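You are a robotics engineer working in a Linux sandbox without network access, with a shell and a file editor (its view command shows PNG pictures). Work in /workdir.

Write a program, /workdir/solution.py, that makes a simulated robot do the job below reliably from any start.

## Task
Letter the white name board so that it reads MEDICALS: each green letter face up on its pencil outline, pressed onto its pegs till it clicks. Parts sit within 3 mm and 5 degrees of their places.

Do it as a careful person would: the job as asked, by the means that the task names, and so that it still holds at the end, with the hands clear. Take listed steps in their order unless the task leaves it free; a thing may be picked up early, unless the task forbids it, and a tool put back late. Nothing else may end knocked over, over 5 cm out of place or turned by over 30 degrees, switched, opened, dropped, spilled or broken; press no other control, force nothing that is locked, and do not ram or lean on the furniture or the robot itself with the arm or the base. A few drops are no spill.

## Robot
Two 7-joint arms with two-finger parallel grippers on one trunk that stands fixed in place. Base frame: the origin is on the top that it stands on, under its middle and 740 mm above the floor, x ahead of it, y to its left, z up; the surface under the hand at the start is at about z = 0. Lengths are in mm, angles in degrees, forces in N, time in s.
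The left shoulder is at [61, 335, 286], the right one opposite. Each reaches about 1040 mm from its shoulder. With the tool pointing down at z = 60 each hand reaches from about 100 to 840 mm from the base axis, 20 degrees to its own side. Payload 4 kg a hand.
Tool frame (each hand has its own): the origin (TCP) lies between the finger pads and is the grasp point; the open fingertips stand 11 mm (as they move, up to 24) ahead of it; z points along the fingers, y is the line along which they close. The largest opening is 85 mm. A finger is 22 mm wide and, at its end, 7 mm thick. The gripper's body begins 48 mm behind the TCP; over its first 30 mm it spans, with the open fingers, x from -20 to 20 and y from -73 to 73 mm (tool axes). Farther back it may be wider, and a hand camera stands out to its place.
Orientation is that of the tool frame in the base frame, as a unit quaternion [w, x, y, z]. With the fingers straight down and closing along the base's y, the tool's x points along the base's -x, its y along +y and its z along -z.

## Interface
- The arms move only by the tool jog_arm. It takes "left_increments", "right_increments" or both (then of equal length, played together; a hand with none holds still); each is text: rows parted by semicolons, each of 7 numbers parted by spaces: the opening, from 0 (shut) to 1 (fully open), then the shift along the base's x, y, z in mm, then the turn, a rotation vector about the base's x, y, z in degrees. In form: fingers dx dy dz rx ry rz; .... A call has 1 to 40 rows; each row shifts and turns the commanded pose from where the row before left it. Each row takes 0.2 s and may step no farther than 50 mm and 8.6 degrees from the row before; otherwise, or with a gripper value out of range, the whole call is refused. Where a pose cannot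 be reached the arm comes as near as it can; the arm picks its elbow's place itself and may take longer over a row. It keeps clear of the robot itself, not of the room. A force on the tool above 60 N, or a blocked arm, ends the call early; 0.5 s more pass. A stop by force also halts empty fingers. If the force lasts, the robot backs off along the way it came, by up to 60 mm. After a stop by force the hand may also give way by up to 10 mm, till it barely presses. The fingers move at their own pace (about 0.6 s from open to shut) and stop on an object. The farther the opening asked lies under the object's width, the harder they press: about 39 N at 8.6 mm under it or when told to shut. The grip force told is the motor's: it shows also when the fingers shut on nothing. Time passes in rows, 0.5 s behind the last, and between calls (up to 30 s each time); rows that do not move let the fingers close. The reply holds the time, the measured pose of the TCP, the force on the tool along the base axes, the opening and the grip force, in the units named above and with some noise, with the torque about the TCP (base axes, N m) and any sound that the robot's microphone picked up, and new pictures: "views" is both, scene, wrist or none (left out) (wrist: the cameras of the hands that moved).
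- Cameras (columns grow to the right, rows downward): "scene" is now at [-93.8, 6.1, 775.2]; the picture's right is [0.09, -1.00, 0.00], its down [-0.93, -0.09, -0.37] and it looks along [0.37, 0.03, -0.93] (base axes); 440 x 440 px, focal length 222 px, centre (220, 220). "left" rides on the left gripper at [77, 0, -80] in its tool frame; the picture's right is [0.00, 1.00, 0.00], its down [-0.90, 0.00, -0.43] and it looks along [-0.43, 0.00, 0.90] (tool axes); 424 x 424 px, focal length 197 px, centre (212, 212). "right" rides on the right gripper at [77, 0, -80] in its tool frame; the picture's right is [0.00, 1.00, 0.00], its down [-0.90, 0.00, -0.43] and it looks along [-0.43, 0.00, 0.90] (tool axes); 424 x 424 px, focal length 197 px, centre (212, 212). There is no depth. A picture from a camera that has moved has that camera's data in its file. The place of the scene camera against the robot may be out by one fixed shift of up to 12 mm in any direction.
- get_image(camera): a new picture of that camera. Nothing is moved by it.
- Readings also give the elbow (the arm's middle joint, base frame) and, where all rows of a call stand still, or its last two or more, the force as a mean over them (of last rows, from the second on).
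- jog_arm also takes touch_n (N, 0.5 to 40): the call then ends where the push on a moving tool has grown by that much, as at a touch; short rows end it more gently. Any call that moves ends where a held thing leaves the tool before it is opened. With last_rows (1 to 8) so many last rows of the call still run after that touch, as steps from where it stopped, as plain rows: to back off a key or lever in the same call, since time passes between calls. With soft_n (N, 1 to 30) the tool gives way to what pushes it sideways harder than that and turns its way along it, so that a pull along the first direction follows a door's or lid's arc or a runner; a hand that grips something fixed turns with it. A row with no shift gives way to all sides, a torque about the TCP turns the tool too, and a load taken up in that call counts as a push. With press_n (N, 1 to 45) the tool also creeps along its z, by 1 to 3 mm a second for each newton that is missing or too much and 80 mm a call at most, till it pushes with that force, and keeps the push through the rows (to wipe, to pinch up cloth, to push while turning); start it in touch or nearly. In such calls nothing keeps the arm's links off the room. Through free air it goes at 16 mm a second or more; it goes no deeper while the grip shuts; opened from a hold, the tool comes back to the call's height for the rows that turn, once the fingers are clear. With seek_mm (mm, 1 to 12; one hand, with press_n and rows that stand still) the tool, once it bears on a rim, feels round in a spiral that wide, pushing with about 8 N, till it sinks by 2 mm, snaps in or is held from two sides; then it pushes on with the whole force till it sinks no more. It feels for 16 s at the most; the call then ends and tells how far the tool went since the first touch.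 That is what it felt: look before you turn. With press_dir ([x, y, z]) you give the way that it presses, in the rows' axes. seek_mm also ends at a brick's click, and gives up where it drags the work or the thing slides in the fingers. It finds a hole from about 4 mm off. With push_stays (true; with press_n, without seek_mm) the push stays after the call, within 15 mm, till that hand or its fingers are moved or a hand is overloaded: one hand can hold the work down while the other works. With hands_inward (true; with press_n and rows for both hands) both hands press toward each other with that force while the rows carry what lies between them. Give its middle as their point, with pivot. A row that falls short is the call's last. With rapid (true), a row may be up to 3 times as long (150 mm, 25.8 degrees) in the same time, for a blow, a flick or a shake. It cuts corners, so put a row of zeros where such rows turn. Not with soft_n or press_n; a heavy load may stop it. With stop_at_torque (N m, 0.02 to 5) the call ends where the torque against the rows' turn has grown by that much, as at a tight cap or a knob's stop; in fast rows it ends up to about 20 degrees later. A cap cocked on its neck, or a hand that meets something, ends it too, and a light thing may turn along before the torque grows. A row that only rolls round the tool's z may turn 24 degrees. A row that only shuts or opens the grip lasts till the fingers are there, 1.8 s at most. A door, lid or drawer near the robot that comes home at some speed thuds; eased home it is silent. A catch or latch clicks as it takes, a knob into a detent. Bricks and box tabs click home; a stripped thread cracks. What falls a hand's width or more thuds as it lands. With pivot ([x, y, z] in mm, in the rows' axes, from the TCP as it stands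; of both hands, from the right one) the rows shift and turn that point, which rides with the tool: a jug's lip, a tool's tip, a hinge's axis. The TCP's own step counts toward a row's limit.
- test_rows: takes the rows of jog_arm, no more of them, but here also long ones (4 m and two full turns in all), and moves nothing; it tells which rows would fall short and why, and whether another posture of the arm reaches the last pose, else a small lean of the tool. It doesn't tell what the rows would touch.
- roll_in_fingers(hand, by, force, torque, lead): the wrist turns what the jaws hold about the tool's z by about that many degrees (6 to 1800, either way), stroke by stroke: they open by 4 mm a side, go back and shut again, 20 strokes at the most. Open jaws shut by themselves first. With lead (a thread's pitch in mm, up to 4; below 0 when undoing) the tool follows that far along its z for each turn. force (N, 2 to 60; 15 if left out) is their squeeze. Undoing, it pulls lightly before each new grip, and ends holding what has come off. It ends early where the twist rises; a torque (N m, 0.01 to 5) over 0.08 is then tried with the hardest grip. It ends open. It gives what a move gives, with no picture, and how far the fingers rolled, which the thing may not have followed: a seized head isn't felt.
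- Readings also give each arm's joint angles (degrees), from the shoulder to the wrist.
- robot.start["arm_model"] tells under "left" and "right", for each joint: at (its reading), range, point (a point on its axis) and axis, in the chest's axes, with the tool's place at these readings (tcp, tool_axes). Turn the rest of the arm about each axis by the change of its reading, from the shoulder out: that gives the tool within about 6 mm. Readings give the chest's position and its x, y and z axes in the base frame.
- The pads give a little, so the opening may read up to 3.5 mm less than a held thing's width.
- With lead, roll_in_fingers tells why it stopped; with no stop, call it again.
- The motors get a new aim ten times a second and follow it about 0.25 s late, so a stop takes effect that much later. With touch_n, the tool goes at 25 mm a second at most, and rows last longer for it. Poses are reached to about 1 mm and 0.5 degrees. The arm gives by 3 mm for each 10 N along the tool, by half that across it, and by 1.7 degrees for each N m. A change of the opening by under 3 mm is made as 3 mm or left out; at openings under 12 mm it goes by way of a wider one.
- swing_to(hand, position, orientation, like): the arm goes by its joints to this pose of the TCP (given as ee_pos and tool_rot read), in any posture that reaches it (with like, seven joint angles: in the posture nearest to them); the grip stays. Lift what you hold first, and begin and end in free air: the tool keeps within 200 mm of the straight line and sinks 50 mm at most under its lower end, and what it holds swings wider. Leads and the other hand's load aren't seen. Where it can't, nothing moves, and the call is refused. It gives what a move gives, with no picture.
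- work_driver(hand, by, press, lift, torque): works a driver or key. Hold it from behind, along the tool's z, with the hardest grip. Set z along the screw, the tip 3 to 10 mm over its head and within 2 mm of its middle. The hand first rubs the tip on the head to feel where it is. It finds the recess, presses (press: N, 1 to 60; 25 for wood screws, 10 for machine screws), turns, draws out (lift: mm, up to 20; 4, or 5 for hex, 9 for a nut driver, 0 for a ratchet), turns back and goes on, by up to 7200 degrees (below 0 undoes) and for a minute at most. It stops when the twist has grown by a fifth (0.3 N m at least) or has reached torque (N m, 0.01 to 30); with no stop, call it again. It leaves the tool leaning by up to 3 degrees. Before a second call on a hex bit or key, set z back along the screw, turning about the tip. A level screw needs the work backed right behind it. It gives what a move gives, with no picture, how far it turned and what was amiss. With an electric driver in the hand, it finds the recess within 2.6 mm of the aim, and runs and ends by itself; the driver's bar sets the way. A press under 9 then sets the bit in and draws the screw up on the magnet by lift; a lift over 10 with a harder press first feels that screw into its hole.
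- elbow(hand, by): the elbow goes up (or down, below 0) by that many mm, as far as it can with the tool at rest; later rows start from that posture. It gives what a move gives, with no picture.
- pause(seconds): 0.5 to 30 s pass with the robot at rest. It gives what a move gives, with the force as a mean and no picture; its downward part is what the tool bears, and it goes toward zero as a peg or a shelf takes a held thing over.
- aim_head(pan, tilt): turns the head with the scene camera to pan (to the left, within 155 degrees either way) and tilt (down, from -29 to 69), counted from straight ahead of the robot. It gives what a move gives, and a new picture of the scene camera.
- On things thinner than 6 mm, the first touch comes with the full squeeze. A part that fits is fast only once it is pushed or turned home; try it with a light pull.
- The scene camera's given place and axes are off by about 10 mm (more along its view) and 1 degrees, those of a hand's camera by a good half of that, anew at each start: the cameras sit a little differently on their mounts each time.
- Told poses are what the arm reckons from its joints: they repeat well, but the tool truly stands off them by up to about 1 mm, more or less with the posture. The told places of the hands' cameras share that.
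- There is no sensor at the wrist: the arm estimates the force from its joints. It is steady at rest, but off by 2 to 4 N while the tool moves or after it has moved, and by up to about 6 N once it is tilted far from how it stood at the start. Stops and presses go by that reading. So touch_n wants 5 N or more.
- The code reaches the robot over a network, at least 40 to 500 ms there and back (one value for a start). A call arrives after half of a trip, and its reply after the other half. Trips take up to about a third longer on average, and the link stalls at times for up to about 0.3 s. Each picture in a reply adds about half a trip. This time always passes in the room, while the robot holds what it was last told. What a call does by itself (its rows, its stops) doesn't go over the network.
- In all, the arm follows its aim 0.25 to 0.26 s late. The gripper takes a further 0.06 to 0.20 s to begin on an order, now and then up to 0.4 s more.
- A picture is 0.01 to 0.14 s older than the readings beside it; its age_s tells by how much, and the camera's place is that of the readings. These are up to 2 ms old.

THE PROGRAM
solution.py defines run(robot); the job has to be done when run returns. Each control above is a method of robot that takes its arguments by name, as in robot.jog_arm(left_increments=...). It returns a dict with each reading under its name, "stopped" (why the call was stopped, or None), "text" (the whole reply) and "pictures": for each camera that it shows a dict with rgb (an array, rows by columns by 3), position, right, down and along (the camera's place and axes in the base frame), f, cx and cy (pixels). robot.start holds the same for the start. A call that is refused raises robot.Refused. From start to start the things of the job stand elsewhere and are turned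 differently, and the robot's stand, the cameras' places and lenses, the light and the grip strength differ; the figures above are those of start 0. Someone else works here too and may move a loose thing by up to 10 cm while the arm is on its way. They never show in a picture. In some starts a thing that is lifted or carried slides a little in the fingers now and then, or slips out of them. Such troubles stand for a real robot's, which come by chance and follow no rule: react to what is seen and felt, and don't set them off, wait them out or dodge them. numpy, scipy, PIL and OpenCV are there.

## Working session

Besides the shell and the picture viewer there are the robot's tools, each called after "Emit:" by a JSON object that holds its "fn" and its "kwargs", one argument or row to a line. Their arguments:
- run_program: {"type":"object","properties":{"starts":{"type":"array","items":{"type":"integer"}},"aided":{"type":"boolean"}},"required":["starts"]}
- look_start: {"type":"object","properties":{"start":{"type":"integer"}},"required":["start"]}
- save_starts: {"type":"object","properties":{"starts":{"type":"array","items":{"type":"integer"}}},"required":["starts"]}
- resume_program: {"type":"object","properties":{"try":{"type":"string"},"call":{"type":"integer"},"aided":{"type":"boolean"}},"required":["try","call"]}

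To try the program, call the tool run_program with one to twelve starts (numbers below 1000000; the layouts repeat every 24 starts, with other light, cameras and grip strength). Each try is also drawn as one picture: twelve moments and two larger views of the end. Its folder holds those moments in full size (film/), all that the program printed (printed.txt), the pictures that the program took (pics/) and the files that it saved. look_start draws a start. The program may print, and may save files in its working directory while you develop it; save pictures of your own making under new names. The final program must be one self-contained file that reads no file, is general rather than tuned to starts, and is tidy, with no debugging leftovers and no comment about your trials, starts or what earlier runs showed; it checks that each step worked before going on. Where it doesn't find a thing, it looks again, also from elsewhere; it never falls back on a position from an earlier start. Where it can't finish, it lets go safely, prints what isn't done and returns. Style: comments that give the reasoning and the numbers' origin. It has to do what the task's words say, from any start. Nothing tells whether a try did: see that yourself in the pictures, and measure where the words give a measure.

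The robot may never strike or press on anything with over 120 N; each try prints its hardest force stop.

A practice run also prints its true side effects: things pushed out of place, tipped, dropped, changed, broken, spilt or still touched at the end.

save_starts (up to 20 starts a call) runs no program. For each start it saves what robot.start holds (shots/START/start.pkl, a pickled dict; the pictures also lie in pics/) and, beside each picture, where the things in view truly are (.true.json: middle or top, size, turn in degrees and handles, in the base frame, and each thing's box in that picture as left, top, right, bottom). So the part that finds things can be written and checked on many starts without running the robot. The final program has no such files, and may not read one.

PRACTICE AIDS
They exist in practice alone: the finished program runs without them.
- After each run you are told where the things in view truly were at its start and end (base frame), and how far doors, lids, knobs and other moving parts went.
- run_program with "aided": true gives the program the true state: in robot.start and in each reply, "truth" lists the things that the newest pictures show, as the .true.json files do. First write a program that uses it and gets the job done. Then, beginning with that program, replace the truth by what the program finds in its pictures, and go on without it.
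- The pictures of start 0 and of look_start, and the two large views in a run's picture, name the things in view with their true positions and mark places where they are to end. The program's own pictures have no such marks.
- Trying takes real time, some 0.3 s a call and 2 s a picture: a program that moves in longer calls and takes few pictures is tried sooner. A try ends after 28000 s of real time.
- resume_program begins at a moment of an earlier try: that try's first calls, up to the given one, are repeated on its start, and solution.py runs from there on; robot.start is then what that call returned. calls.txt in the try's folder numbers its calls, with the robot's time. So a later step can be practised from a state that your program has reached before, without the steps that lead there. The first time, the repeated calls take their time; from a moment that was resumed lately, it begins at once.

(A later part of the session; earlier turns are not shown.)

```bash
cd /workdir; wc -l dev/src/*; cat dev/src/f_job.py
```

```text
  190 dev/src/a_geometry.py
  186 dev/src/b_vision.py
  501 dev/src/c_find.py
  312 dev/src/d_arm.py
   94 dev/src/e_grips.py
  707 dev/src/f_job.py
 1990 total


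# ---------------------------------------------------------------- the job

class Job:
    def __init__(self, robot):
        self.robot, self.link = robot, Link(robot)
        self.room = Room()
        self.arms = [Arm(self.link, hand, self.room) for hand in ("left", "right")]
        self.working = None      # the arm in use; the other one is parked
        self.holding = None      # the plan by which it holds a letter
        self.setbacks = 0        # troubles since it took that letter
        self.board = None
        self.lost = True         # the board has to be searched for
        self.writing = []
        self.loose = {}          # poses of the letters that have been read and are still to place
        self.seated = set()      # letters seen on their pegs
        self.pressed = set()     # letters that have been pressed home
        self.inspected = False   # all places have been looked at since the board was last touched
        self.leads = []          # places that may be worth a look
        self.greenery = []       # green things that were there from the first and aren't letters
        self.released = {}       # where each letter has last left the fingers
        self.trusted = set()     # letters to be gripped where they were seen, even if unread then
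        self.perched = set()     # fallen letters that lie in or on something, such as a dish
        self.bumps = {name: [] for name in WORD}   # where fingers were stopped beside each letter
        self.attempts = dict.fromkeys(WORD, 0)   # at each letter, since it was last lifted
        self.surveys = 0

    @property
    def missing(self):
        return [name for name in WORD if name not in self.seated]

    @property
    def unread(self):
        return [name for name in self.missing if name not in self.loose]

    @property
    def undone(self):
        return [name for name in WORD if name not in self.seated & self.pressed]

    @property
    def done(self):
        return self.inspected and not self.undone and not self.link.popped

    @property
    def seated_poses(self):
        return {name: self.board @ place_of(name) for name in self.seated}

    @property
    def known_poses(self):
        return {**self.seated_poses, **self.loose}

    # ------------------------------------------------------------ looking

    def survey(self):
        """Take the arms out of the way; find the board and all green patches from above."""
        if self.surveys == 0:
            for camera in self.robot.start["pictures"]:
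                self.room.note(View(self.robot.start, camera), None)
        self.surveys += 1
        for arm in self.arms:
            arm.park()
        pan, tilt = self.robot.start["head pan, tilt"]
        # Later surveys turn the head as well, in case something lies outside the first picture.
        from_head = [View(self.link.call("aim_head", pan=pan + aside, tilt=tilt), "scene")
                     for aside in ((0,) if self.surveys == 1 else (-30, 30, 0))][::-1]
        # The parked hands see what their arms hide from the head.
        for arm in self.arms:
            arm.overview = arm.look()
        for view in from_head:
            guess = guess_board(view, (450, 100), 650) if self.lost else None
            if guess is not None:
                self.board, self.lost = guess, False
        if self.lost:
            raise Trouble("the board isn't in sight")
        points = grid(np.arange(0, 1200, 4.0), np.arange(-900, 1100, 4.0), 10)
        self.leads = []
        for view in from_head + [arm.overview for arm in self.arms]:
            self.room.note(view, self.board)
            for patch in patches(green_mask(view, points, self.board), points):
                point = patch.mean(0)
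                if off_board(self.board, point) > 0 and away_from(point, self.leads, 40):
                    self.leads.append(point)
        self.leads = [lead for lead in self.leads if self.room.gap("edge", lead) > 0]
        if self.surveys == 1:
            self.greenery = list(self.leads)
        else:
            # From afar, a letter that has fallen on the board can't be told from the seated ones.
            self.leads += list(carry(self.board, [(x, 0, 0) for x in (-150, 0, 150)]))
        log("leads", np.round(self.leads)[:, :2].tolist())

    def aim(self, arms, point, distance, aside=0):
        """Have one of these arms look at a point from a distance; returns the picture.

        The camera is turned by about aside from where it is with the wrist in mid range.
        """
        options = []
        # Straight down, glare whitens the letters: hence no tilts near the camera's own 25.
        for arm, turned, tilt, farther in itertools.product(
                arms, range(-150, 151, 30), (0, -15, 12, 50, 65), (0, 90)):
            pose = pointing(bearing(point - arm.shoulder) + turned, tilt)
            pose[:3, 3] = point - pose[:3, :3] @ (EYE + (distance + farther) * SIGHT)
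            cost = (arm.strain(pose) + abs(turned - aside) / 60 + abs(tilt) / 50 + farther / 30
                    + self.change_cost(arm))
            if np.isfinite(cost) and arm.crowding(pose) < 1:
                options.append((cost, arm, pose))
        if not options:
            raise Trouble("no hand camera gets there")
        _, arm, pose = cheapest(options)
        if len(arms) > 1:
            self.engage(arm)
        arm.travel(pose)
        if arm.width < FULL_OPENING - 5:
            arm.fingers(FULL_OPENING)
        return arm.look()

    def change_cost(self, arm):
        return 0 if arm is self.working else 0.6 if arm.calibrated else 1.0

    def engage(self, arm):
        """Make this arm the working one, with its camera calibrated."""
        for other in self.arms:
            if other is not arm:
                other.park()
        self.working = arm
        if arm.calibrated:
            return
        views, poses = [], []
        # Headings well apart show the camera's offset, places well apart its turn.
        for x, distance, aside in ((0, 320, 0), (-110, 220, 70), (110, 220, -70)):
            views.append(self.aim([arm], carry(self.board, (x, 0, 0)), distance, aside))
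            poses.append(self.see_board(views[-1]))
            if poses[-1] is None:
                arm.shun(arm.pose, 2)
                self.lose_board()
        writing = self.writing or [learn_writing(views, poses)]
        mount, board, worst = calibrate(views, poses, self.board_marks())
        log("calibrated", arm.hand, step_between(np.eye(4), mount), step_between(np.eye(4), board), worst)
        if worst > 0.8:
            raise Trouble("the views of the board disagree")
        arm.mount = arm.overview.mount = mount
        self.board, self.writing = board, writing
        self.room.note(arm.overview, board)
        for view in views:
            self.note(view)

    def lose_board(self):
        """Have the board found anew, first from the head and then from each hand."""
        self.lost = True
        for arm in self.arms:
            arm.mount = None
        raise Trouble("the hand camera doesn't find the board")

    def board_marks(self):
        return [BAND] + self.writing + [PENCIL[name] for name in self.missing]

    def see_board(self, view):
        """The board's pose in this picture, or None. It lies loose, so it is followed all along."""
        pose = fit_board(view, self.board, self.board_marks())
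        if pose is None:
            guess = guess_board(view, self.board[:2, 3], 130)
            pose = None if guess is None else fit_board(view, guess, self.board_marks())
        log("board" if pose is not None and norm(step_between(self.board, pose)[:3]) < 5 else "BOARD", None if pose is None else step_between(self.board, pose))
        if pose is not None:
            self.board = level(pose, BOARD_TOP)
        return pose

    def note(self, view):
        """Take in what a hand camera's picture shows; returns the loose letters read in it."""
        self.room.note(view, self.board)
        letters = read_letters(view, self.board, self.seated_poses, self.loose)
        log("read", {name: (pose[:3, 3].round(1).tolist(), round(lean(pose))) for name, pose in letters.items()})
        for name, pose in letters.items():
            # What was read at this place, or as this letter elsewhere, was wrong or has moved.
            for other, former in list(self.loose.items()):
                if other not in letters and face_apart(pose, former) < 20:
                    del self.loose[other]
            if name in self.loose:
                self.leads.append(self.loose[name][:3, 3])
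            for points in (self.leads, self.greenery):
                points[:] = [point for point in points if norm(point[:2] - pose[:2, 3]) > 40]
            # A letter that has clicked isn't pulled at for a few mm, which a picture may be off by.
            if name in self.pressed and face_apart(pose, self.board @ place_of(name)) < 6:
                self.seated.add(name)
                self.loose.pop(name, None)
            else:
                self.pressed.discard(name)
                self.note_loose(view, name, pose)
        return letters

    def note_loose(self, view, name, pose):
        self.loose[name] = pose
        self.perched.discard(name)
        if (name in self.released and off_board(self.board, middle_of(pose)) > 20
                and not on_table(view, pose)):
            self.perched.add(name)

    def check_seats(self, view, names):
        """Note which of these letters the picture shows on their pegs."""
        board = self.see_board(view)
        for name in names:
            self.seated.discard(name)
            if board is not None and lies_at(view, name, board @ place_of(name)):
                self.seated.add(name)
                self.loose.pop(name, None)

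    def verify(self, view, names):
        """Check on letters that ought to be seated; one that isn't seen there is searched for."""
        self.check_seats(view, names)
        self.leads += [carry(self.board @ place_of(name), (0, 0, 0))
                       for name in names if name not in self.seated]

    def look_at(self, arms, point, aside):
        view = self.aim(arms, point, 250, aside)
        if off_board(self.board, point) < 50:
            self.check_seats(view, self.missing)
        self.note(view)
        return view

    def look_around(self, arms, point, aside=0):
        """Look at a place, and more closely at a green patch that may be a fallen letter."""
        view = self.look_at(arms, point, aside)
        spots = [spot for spot in green_spots(view.without(self.known_poses), self.board)
                 if norm(spot - point) < 120 and away_from(spot, self.greenery, 45)]
        # A letter that falls from the height of travel may bounce and roll for 150 mm. If it isn't
        # found there, each survey widens the search.
        fallen = [(norm(spot - self.released[name]), name, spot)
                  for name in self.unread if name in self.released for spot in spots]
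        distance, name, spot = cheapest(fallen, default=(np.inf, None, None))
        if distance < 150 * self.surveys:
            self.size_up(name, spot)

    def size_up(self, name, spot):
        """Look at a fallen letter from three sides. If it stays unread, it is on edge or leans."""
        unread, views = self.unread, []
        for aside in (-110, 0, 110):
            views.append(self.look_at([self.working], spot, aside))
            if self.unread != unread:
                return
        # When looking again and again hasn't helped, anything of a letter's size is worth moving.
        frame = find_slab(views, spot, self.board, self.known_poses, 32 if self.surveys < 3 else 58)
        if frame is not None:
            # To which side it faces shows once it has been laid flat.
            self.note_loose(views[-1], name, frame @ LYING)
            self.trusted.add(name)

    def search(self):
        """Look at the likeliest place for a letter that hasn't been read yet."""
        if not self.leads:
            return self.survey()
        self.leads.sort(key=lambda lead: off_board(self.board, lead))
        # Each survey's looks come from another side than those of the one before.
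        self.look_around(self.arms, self.leads.pop(0), (-120, 0, 60, -60, 120)[self.surveys % 5])

    # ------------------------------------------------------------ planning

    def obstacles(self, name):
        """Points on the edges of the board, of all other known letters and of things felt."""
        poses = {other: pose for other, pose in self.loose.items() if other != name}
        poses.update(self.seated_poses)
        return np.concatenate([carry(self.board, RIM), *self.bumps[name]]
                              + [carry(pose, FACES[other].points[::2] - (0, 0, below))
                                 for other, pose in poses.items() for below in (0, THICK)])

    def free_round(self, spots, taken):
        """The radius of bare table round each spot, by the map and by points known to be taken."""
        return np.minimum(self.room.gap("low", spots),
                          norm(spots[:, None, :2] - taken[::3, :2], axis=-1).min(1))

    def pick_cost(self, arm, grip, tool, obstacles):
        """The cost of closing the fingers at this tool pose."""
        tips = fingertips(grip)
        x, y, z = carry(inv(tool), obstacles).T
        # An open finger, 22 mm wide and up to 12 mm thick, with 3 mm to spare all round.
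        beside = np.abs(np.abs(y) - tips[1][1]) < 9
        blocked = (beside & (np.abs(x) < 14) & (z < tip_ahead(grip.width) + 1)).any()
        # Where a letter has come to lie on bare table, the map shows what else is close to it.
        gaps = self.room.gap("low", carry(tool, [*tips, np.mean(tips, 0)]))
        cramped = min(ramp(gaps.min(), 18, 12), 7) if gaps[2] > 0 else 0
        return arm.strain(tool) + BLOCKED * blocked + cramped

    def seating_plans(self, name, clearance):
        """The ways to hold a letter on its place, with their costs there."""
        grips = [grip for grip in GRIPS[name] if np.isfinite(grip.pressing)
                 and (grip.heading % 180 == 0 or "E" not in self.seated)]
        seats = seats_of(name)
        for arm, grip, tilt, seat in itertools.product(self.arms, grips, PRESS_TILTS, seats):
            hold = hold_for(grip, tilt, clearance)
            cost = grip.pressing + abs(tilt) / 10 + arm.strain(self.board @ seat @ hold)
            if np.isfinite(cost):
                yield Plan(cost + self.change_cost(arm), arm, name, grip, hold, seat, UPRIGHT)

    def direct_plans(self, name, pose):
        """The ways to take a letter from a pose straight to its place."""
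        obstacles = self.obstacles(name)
        for plan in self.seating_plans(name, self.clearance(pose)):
< truncated lines 305-402 >
...ame, moved)
        tool, perched = pose @ plan.hold, name in self.perched
        # At an unsure height, a letter seems to shift with the side from which it is seen.
        if (norm(moved[:3]) > (25 if perched else 12) or norm(moved[3:]) > 12
                or self.pick_cost(arm, plan.grip, tool, self.obstacles(name)) > plan.cost + 3):
            return False
        if norm(moved[:3]) > 3 or norm(moved[3:]) > 3:
            arm.reach(shift(z=60) @ tool)
        del self.loose[name]
        self.leads.append(pose[:3, 3])
        # If a finger lands on something, that rules out all grips with fingers at these spots.
        self.bumps[name].append(carry(tool, fingertips(plan.grip)))
        if perched:
            arm.feel_down(tool)
        else:
            arm.reach(tool, pace=5, touch_n=8)
        self.bumps[name].clear()
        arm.fingers(0)
        self.holding, self.setbacks = plan, 0
        log("grip", name, arm.width, plan.grip.width)
        # To go on its pegs it has to sit as planned; to be moved about, any firm hold will do.
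        allowed = plan.grip.width / 2 if plan.seat is None else 3
        if abs(arm.width - plan.grip.width + 0.5) > allowed:
            arm.fingers(arm.width + SLACK if arm.width > 10 else plan.grip.width + SLACK)
            self.holding = None
            raise Trouble(f"the fingers didn't close on the {name}")
        arm.rise()
        if not perched:
            self.room.vacate(pose[:3, 3])
        self.check_grip()
        self.leads.pop()
        self.perched.discard(name)
        self.attempts[name] = 0
        return True

    def drag(self, name):
        """Slide a letter under the shut fingertips to where a grip fits. Tells whether it tried."""
        pose, obstacles, (points, normals, *_) = self.loose[name], self.obstacles(name), FACES[name]
        # The fingertips go on the middle of a stroke, where that is farthest from other things.
        strokes = carry(pose, points - 5.5 * normals - (0, 0, THICK / 2))
        point = strokes[self.free_round(strokes, obstacles).argmax()]
        ways = np.array([carry(turn("z", angle), (70, 0, 0)) for angle in range(0, 360, 20)])
        free = sum(self.free_round(point + part * ways, obstacles) for part in (0.5, 1))
        way = ways[free.argmax()]
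        # Together they are 14 mm thick; 4 mm ahead of that middle they stay off the board.
        start = shift(*(point + way * 4 / 70)[:2], tip_ahead(0) + 6)
        options = []
        for arm, side in itertools.product(self.arms, (-90, 90)):
            tool = start @ pointing(bearing(way) + side, 0)
            cost = max(arm.strain(tool), arm.strain(shift(*way) @ tool)) + self.change_cost(arm)
            options.append((cost, arm, tool))
        cost, arm, tool = cheapest(options)
        if cost > 10 or off_board(self.board, tool[:3, 3]) < 10:
            return False
        log("DRAG", name, point, way)
        self.engage(arm)
        arm.travel(shift(z=72) @ tool)
        arm.fingers(0)
        self.loose.pop(name, None)
        self.bumps[name].clear()
        self.leads.append(point + way)
        if not arm.go(shift(z=16) @ tool, pace=5, touch_n=8):
            arm.go(tool, pace=1, touch_n=5)
        # The push takes a second or so to build up.
        arm.jog([np.zeros(6)] * 8 + [(*way / 20, 0, 0, 0)] * 20, press_n=6)
        self.released[name] = point + way
        self.look_around([arm], point + way)
        return True

    def check_grip(self):
        plan = self.holding
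        if plan.arm.width < 0.5 * plan.grip.width:
            raise Trouble(f"the {plan.name} slipped out of the fingers")

    def measure_hold(self, view):
        """Find the held letter in a picture, as it may have slid. Tells whether it was found."""
        plan = self.holding
        hold = find_hold(view, plan.name, plan.arm.pose, plan.hold, self.seated_poses)
        if hold is not None:
            self.holding = plan._replace(hold=hold)
        return hold is not None

    def let_go(self, slack):
        arm = self.holding.arm
        arm.fingers(arm.width + slack)
        self.note_release()
        arm.rise()

    def note_release(self):
        """The fingers are empty now, and their letter should be somewhere below them."""
        plan, self.holding = self.holding, None
        self.released[plan.name] = at_height(plan.arm.pose[:2, 3], 10)

    def set_down(self):
        """Put the held letter on a free spot of the table."""
        arm, name, resting = self.holding.arm, self.holding.name, self.holding.resting
        shunned, landings = [], [0.0]
        for _ in range(4):
            spot = self.best_spot(self.holding, shunned)
            log("spot", spot[:3, 3], bearing(spot[:, 1]) - 90)
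            arm.travel(shift(z=72) @ spot @ self.holding.hold)
            self.check_grip()
            tool = spot @ self.holding.hold
            if lean(spot) < 1 and self.measure_hold(arm.look()):
                # A letter that has turned too far to be laid flat is left to tip over by itself.
                if np.isfinite(arm.strain(spot @ self.holding.hold)):
                    tool = spot @ self.holding.hold
                else:
                    self.holding = self.holding._replace(hold=inv(spot) @ tool)
            arm.go(shift(z=50) @ tool)
            if not arm.go(shift(z=8) @ tool, pace=5, touch_n=8):
                arm.go(shift(z=-3) @ tool, pace=1, touch_n=5)
            self.check_grip()
            log("down", step_between(tool, arm.pose))
            early = max(arm.pose[2, 3] - tool[2, 3], 0)
            # An early touch is a thing in the way, unless it repeats: then the letter hangs lower.
            if any(abs(early - former) < 7 for former in landings):
                self.let_go(SLACK)
                if early < 7 and any(resting is rest for rest in RESTS):
                    self.loose[name] = spot
                    # On its edge, only the I can be read again.
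                    if resting is LYING and name != "I":
                        self.trusted.add(name)
                    return None
                self.leads.append(self.released[name])
                return self.look_around([arm], self.released[name])
            shunned += [spot[:3, 3]] * 3
            landings.append(early)
        raise Trouble(f"no spot took the {name}")

    def line_up(self):
        """Bring the held letter just over its pegs; returns the tool's pose with the letter home.

        Letter and board are measured in the same picture, so the arm's own errors drop out.
        """
        arm, name, board = self.holding.arm, self.holding.name, None
        for _ in range(6):
            self.check_grip()
            view = arm.look()
            # Low down, shade and letters may hide the markings; then the last sight has to do.
            board = next((pose for pose in (self.see_board(view), board) if pose is not None), None)
            if board is None and arm.pose[2, 3] < 200:
                arm.rise(250)
                continue
            if board is None:
                self.lose_board()
            if not self.measure_hold(view):
                raise Trouble(f"the {name} can't be made out in the fingers")
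            home = board @ self.holding.seat @ self.holding.hold
            ready = shift(z=PEG_HIGH + 3) @ home
            miss = step_between(arm.pose, ready)
            log("miss", name, miss)
            if norm(miss[3:]) > 4 and not np.isfinite(arm.strain(home)):
                raise Trouble(f"the {name} can't be brought to its place in this grip")
            if norm(miss[:2]) > 15 or norm(miss[3:]) > 15:
                arm.travel(shift(z=54) @ home)
            if norm(miss[:2]) > 4 or norm(miss[3:]) > 4:
                arm.reach(shift(z=PEG_HIGH + THICK + 5) @ home)
            arm.reach(ready, pace=5, touch_n=8)
            if norm(miss[:3]) < 2.5 and norm(miss[3:]) < 2:
                return home
        raise Trouble(f"the {name} doesn't come to rest over its pegs")

    def seat(self):
        """Lower the held letter onto its pegs, press it home and let go."""
        arm, name, seat = self.holding.arm, self.holding.name, self.holding.seat
        arm.travel(shift(z=54) @ self.board @ seat @ self.holding.hold)
        self.link.clicked = self.inspected = False
        for _ in range(3):
            home = self.line_up()
            arm.go(shift(z=-2) @ home, pace=1, touch_n=6)
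            log("touch", name, step_between(home, arm.pose), arm.push)
            # On its pegs it sinks to 1 mm above home by itself; on their tips it stays 7 mm up.
            if arm.pose[2, 3] > home[2, 3] + 3:
                arm.jog(np.zeros((2, 6)), press_n=10, press_dir=[0, 0, -1], seek_mm=4)
                log("seek", name, step_between(home, arm.pose), arm.push, arm.reply["text"].split("\n")[0])
            self.check_grip()
            if arm.pose[2, 3] < home[2, 3] + 3:
                break
            arm.go(shift(z=6) @ arm.pose)
        else:
            raise Trouble(f"the {name} doesn't go onto its pegs")
        arm.press()
        if self.link.clicked:
            self.pressed.add(name)
        # 3 mm to each side keep a finger clear of the next letter.
        self.let_go(6)
        self.verify(arm.look(), name)

    def press_on_face(self, name):
        """Press a letter home with the fingertips, since a weak grip slips before the click."""
        options = []
        for arm, grip, tilt in itertools.product(self.arms, GRIPS[name], PRESS_TILTS):
            # At this opening the fingertips land on the middles of its outer strokes.
            hold = hold_for(grip._replace(width=PRESS_OPENING), tilt, THICK)
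            tool = self.board @ place_of(name) @ hold
            cost = arm.strain(tool) + grip.pressing + abs(tilt) / 5 + self.change_cost(arm)
            options.append((cost, arm, tool))
        cost, arm, tool = cheapest(options)
        if not np.isfinite(cost):
            raise Trouble(f"no hand gets to the {name}")
        hold = inv(self.board) @ tool
        self.engage(arm)
        arm.travel(shift(z=45) @ tool)
        arm.fingers(PRESS_OPENING)
        tool = self.see_board(arm.look())
        if tool is None:
            self.lose_board()
        tool = tool @ hold
        self.link.clicked = self.inspected = False
        arm.reach(shift(z=8) @ tool, pace=5, touch_n=8)
        arm.go(shift(z=-3) @ tool, pace=1, touch_n=6)
        log("face touch", name, step_between(tool, arm.pose), arm.push)
        hardest = arm.press()
        arm.rise()
        arm.fingers(FULL_OPENING)
        # A letter that takes more than any push fit needs, and is silent, was home already.
        if self.link.clicked or hardest > 35:
            self.pressed.add(name)
        self.verify(arm.look(), name)

    def recover(self):
        """After a trouble with a letter in the hand: set it down, or look where it has fallen."""
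        plan = self.holding
        arm = plan.arm
        arm.fingers(0)
        if arm.width > 0.5 * plan.grip.width:
            self.setbacks += 1
            if self.setbacks < 3:
                return self.set_down()
            # No spot will do, so the letter is laid on whatever is below it.
            arm.go(shift(z=-arm.pose[2, 3]) @ arm.pose, pace=5, touch_n=6)
            self.let_go(SLACK)
        else:
            self.note_release()
        self.leads.append(self.released[plan.name])
        self.look_around([arm], self.released[plan.name])

    def inspect(self):
        """Look once more at all letters, half of the word at a time."""
        for half in (WORD[:4], WORD[4:]):
            middle = carry(self.board, (np.mean([PLACE_X[name] for name in half]), PLACE_Y, THICK))
            self.verify(self.aim(self.arms, middle, 230), half)
        self.inspected = True

    def step(self):
        """Do the next thing that needs doing."""
        if self.holding:
            return self.recover()
        if self.lost:
            return self.survey()
        if self.link.popped:
            # Some letter has come unclicked; that is 1 mm, which no picture shows.
            self.link.popped = False
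            self.pressed.clear()
        unpressed = sorted(self.seated - self.pressed)
        if unpressed:
            return self.press_on_face(unpressed[0])
        if not self.missing:
            return self.inspect()
        # A letter that is wedged in may take many different grips; 25 in a row mean it's hopeless.
        plans = [self.best_plan(name) for name in self.loose if self.attempts[name] < 25]
        plans = [plan for plan in plans if np.isfinite(plan.cost)]
        # The E waits for the M, which is best gripped where the E will be.
        # A letter that has fallen on the board is in the way of the others, and goes first.
        options = [(plan.cost + 10 * (plan.name == "E" and "M" in self.missing)
                    - 8 * (off_board(self.board, self.loose[plan.name][:3, 3]) < 0), plan)
                   for plan in plans]
        cost, plan = cheapest(options, default=(0, None))
        if plan is None or (self.unread and self.leads and cost > 4):
            return self.search()
        if not plan.arm.calibrated:
            return self.engage(plan.arm)
        log("PLAN", plan.name, plan.arm.hand, round(plan.cost, 2), plan.grip, plan.seat is not None, "tilt", round(90 - lean(plan.hold @ turn("y", 90))))
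        self.attempts[plan.name] += 1
        # A push on a perched letter would move what it lies in.
        if plan.cost > BLOCKED and plan.name not in self.perched and self.drag(plan.name):
            return None
        self.engage(plan.arm)
        if not self.fetch(plan):
            return None
        if plan.seat is None:
            return self.set_down()
        plan.arm.shun(self.board @ plan.seat @ plan.hold, 0.7)
        return self.seat()

    def attempt(self, action):
        """Run an action. A trouble in it is told, and left for the next step to deal with."""
        try:
            action()
        except (Trouble, ValueError, self.robot.Refused) as trouble:
            # A ValueError means that a fit or a choice had nothing to go on.
            if isinstance(trouble, ValueError): log("EXC", traceback.format_exc())
            print("Trouble:", trouble)

    def finish(self):
        """Leave nothing in the fingers, and take the hands away."""
        # The third recovery lays the letter down wherever the hand is.
        for _ in range(3):
            if self.holding:
                self.attempt(self.recover)
        for arm in self.arms:
            self.attempt(arm.park)


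def run(robot):
    job = Job(robot)
    # Without troubles the job takes about 20 steps and one survey.
    for _ in range(150):
        if job.done or job.surveys > 8:
            break
        job.attempt(job.step)
    job.finish()
    print(f"Not done: {' '.join(job.undone)}" if job.undone else f"The board reads {WORD}.")
```

```bash
cd /workdir; sed -n 300,405p dev/src/f_job.py
```

```text
    def clearance(self, pose):
        """How far the fingertips stay above a letter's back: on the board they clear the pegs."""
        return 3.0 if pose[2, 3] < 8 else np.clip(BOARD_TOP + PEG_HIGH + 1.5 - pose[2, 3], 3, 8.5)

    def relay_plans(self, name, pose):
        """The ways to pick a letter up in order to set it down elsewhere on the table."""
        obstacles, rolls = self.obstacles(name), rolls_needed(pose)
        rest = RESTS[rolls]
        clearance = self.clearance(pose @ inv(rest))
        holds = [(grip, inv(rest) @ hold_for(grip, tilt, clearance), rest,
                  4 + abs(tilt) / 20 + 0.5 * np.isinf(grip.pressing) + 1.5 * (rolls > 0))
                 for grip in grips_at_rest(name, rolls) for tilt in TILTS]
        # Turning it over beats moving it as it lies, but takes room and a bare table.
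        if clearance <= 3:
            holds += [(*turning, 0) for turning in turnings(name, rolls)]
        if rolls == 1 and name != "I":
            # On its edge it is tall enough to be gripped above the board, should that be near.
            holds += [(grip, shift(-BOARD_TOP - 2) @ hold, resting, cost + 2)
                      for grip, hold, resting, cost in holds]
        if name in self.perched:
            # There may be a rim all round, so the fingers come straight down, as narrow as can be.
            holds = [(grip, inv(rest) @ hold_for(grip, 0, 3.0), rest, 4 + grip.width / 30)
                     for grip in grips_at_rest(name, rolls)]
        for arm, (grip, hold, resting, cost) in itertools.product(self.arms, holds):
            cost += self.pick_cost(arm, grip, pose @ hold, obstacles) + self.change_cost(arm)
            yield Plan(cost, arm, name, grip, hold, None, resting)

    def best_plan(self, name):
        pose = self.loose[name]
        # The I's lean doesn't show in its outline; it is known only while it lies on the table.
        unsure = name in self.perched or (name == "I" and pose[2, 3] >= 4)
        plans = [] if unsure or rolls_needed(pose) else list(self.direct_plans(name, pose))
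        if not any(plan.cost < 4 for plan in plans):
            plans += self.relay_plans(name, pose)
        return cheapest(plans)

    def best_spot(self, plan, shunned):
        """A free place on the table for the held letter, from which its next move is easy."""
        arm, resting = plan.arm, plan.resting
        taken = np.vstack([self.obstacles(plan.name), *self.leads, *shunned])
        spots = grid(np.arange(150, 800, 25.0), np.arange(-600, 800, 25.0), 0).reshape(-1, 3)
        free = self.free_round(spots, taken)
        out = norm((spots - arm.shoulder)[:, :2], axis=1)
        # A letter with the open fingers round it takes up 45 mm to each side.
        costs = (ramp(free, 85, 60) + 9 * (free < 50) + 50 * (off_board(self.board, spots) < 40)
                 + ramp(np.abs(out - 520), 80, 200) + norm(spots - arm.pose[:3, 3], axis=1) / 500)
        onward = [(self.change_cost(other), other, hold) for other in self.arms
                  for _, hold, _ in turnings(plan.name, rolls_needed(resting))]
        if resting is UPRIGHT:
            onward = [(then.cost, then.arm, then.hold)
                      for then in self.seating_plans(plan.name, 3.0)]
        onward = sorted(onward, key=lambda option: option[0])[:4]
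        options = []
        for k, heading in itertools.product(np.argsort(costs)[:80:2], range(0, 360, 20)):
            pose = shift(*spots[k]) @ turn("z", heading) @ resting
            cost = costs[k] + arm.strain(pose @ plan.hold)
            if np.isfinite(cost):
                then = [extra + other.strain(pose @ hold) for extra, other, hold in onward]
                options.append((cost + min(then + [20]), pose))
        if not options:
            raise Trouble("there is no spot to set a letter down")
        return cheapest(options)[1]

    # ------------------------------------------------------------ handling

    def fetch(self, plan):
        """Pick a letter up. Tells whether it did; a letter that has moved needs a new plan."""
        arm, name = plan.arm, plan.name
        planned = self.loose[name]
        arm.rise()
        arm.fingers(plan.grip.width + SLACK)
        arm.travel(shift(z=72) @ planned @ plan.hold)
        view = arm.look()
        pose = self.note(view).get(name)
        if pose is None and name in self.loose and not rolls_needed(planned):
            pose = fit_lying(view, name, planned)[1]
        if pose is None and name in self.loose and name in self.trusted:
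            pose = planned
        self.trusted.discard(name)
        arm.shun(planned @ plan.hold, 0.7)
        if name in self.seated:
            return False
        if pose is None:
            self.loose.pop(name, None)
            self.leads.append(planned[:3, 3])
            self.look_around([arm], planned[:3, 3])
            # If it is still there, something has only hidden it or run together with it.
            if name in self.loose and norm(middle_of(self.loose[name]) - middle_of(planned)) < 6:
                self.trusted.add(name)
            return False
        if name in "IS" and pose[:3, 1] @ planned[:3, 1] < 0 and rolls_needed(pose) != 1:
            pose = pose @ turn("z", 180)
        self.loose[name] = pose
        moved = step_between(planned, pose)
        log("hover", name, moved)
        tool, perched = pose @ plan.hold, name in self.perched
        # At an unsure height, a letter seems to shift with the side from which it is seen.
        if (norm(moved[:3]) > (25 if perched else 12) or norm(moved[3:]) > 12
                or self.pick_cost(arm, plan.grip, tool, self.obstacles(name)) > plan.cost + 3):
            return False
        if norm(moved[:3]) > 3 or norm(moved[3:]) > 3:
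            arm.reach(shift(z=60) @ tool)
        del self.loose[name]
        self.leads.append(pose[:3, 3])
        # If a finger lands on something, that rules out all grips with fingers at these spots.
        self.bumps[name].append(carry(tool, fingertips(plan.grip)))
```

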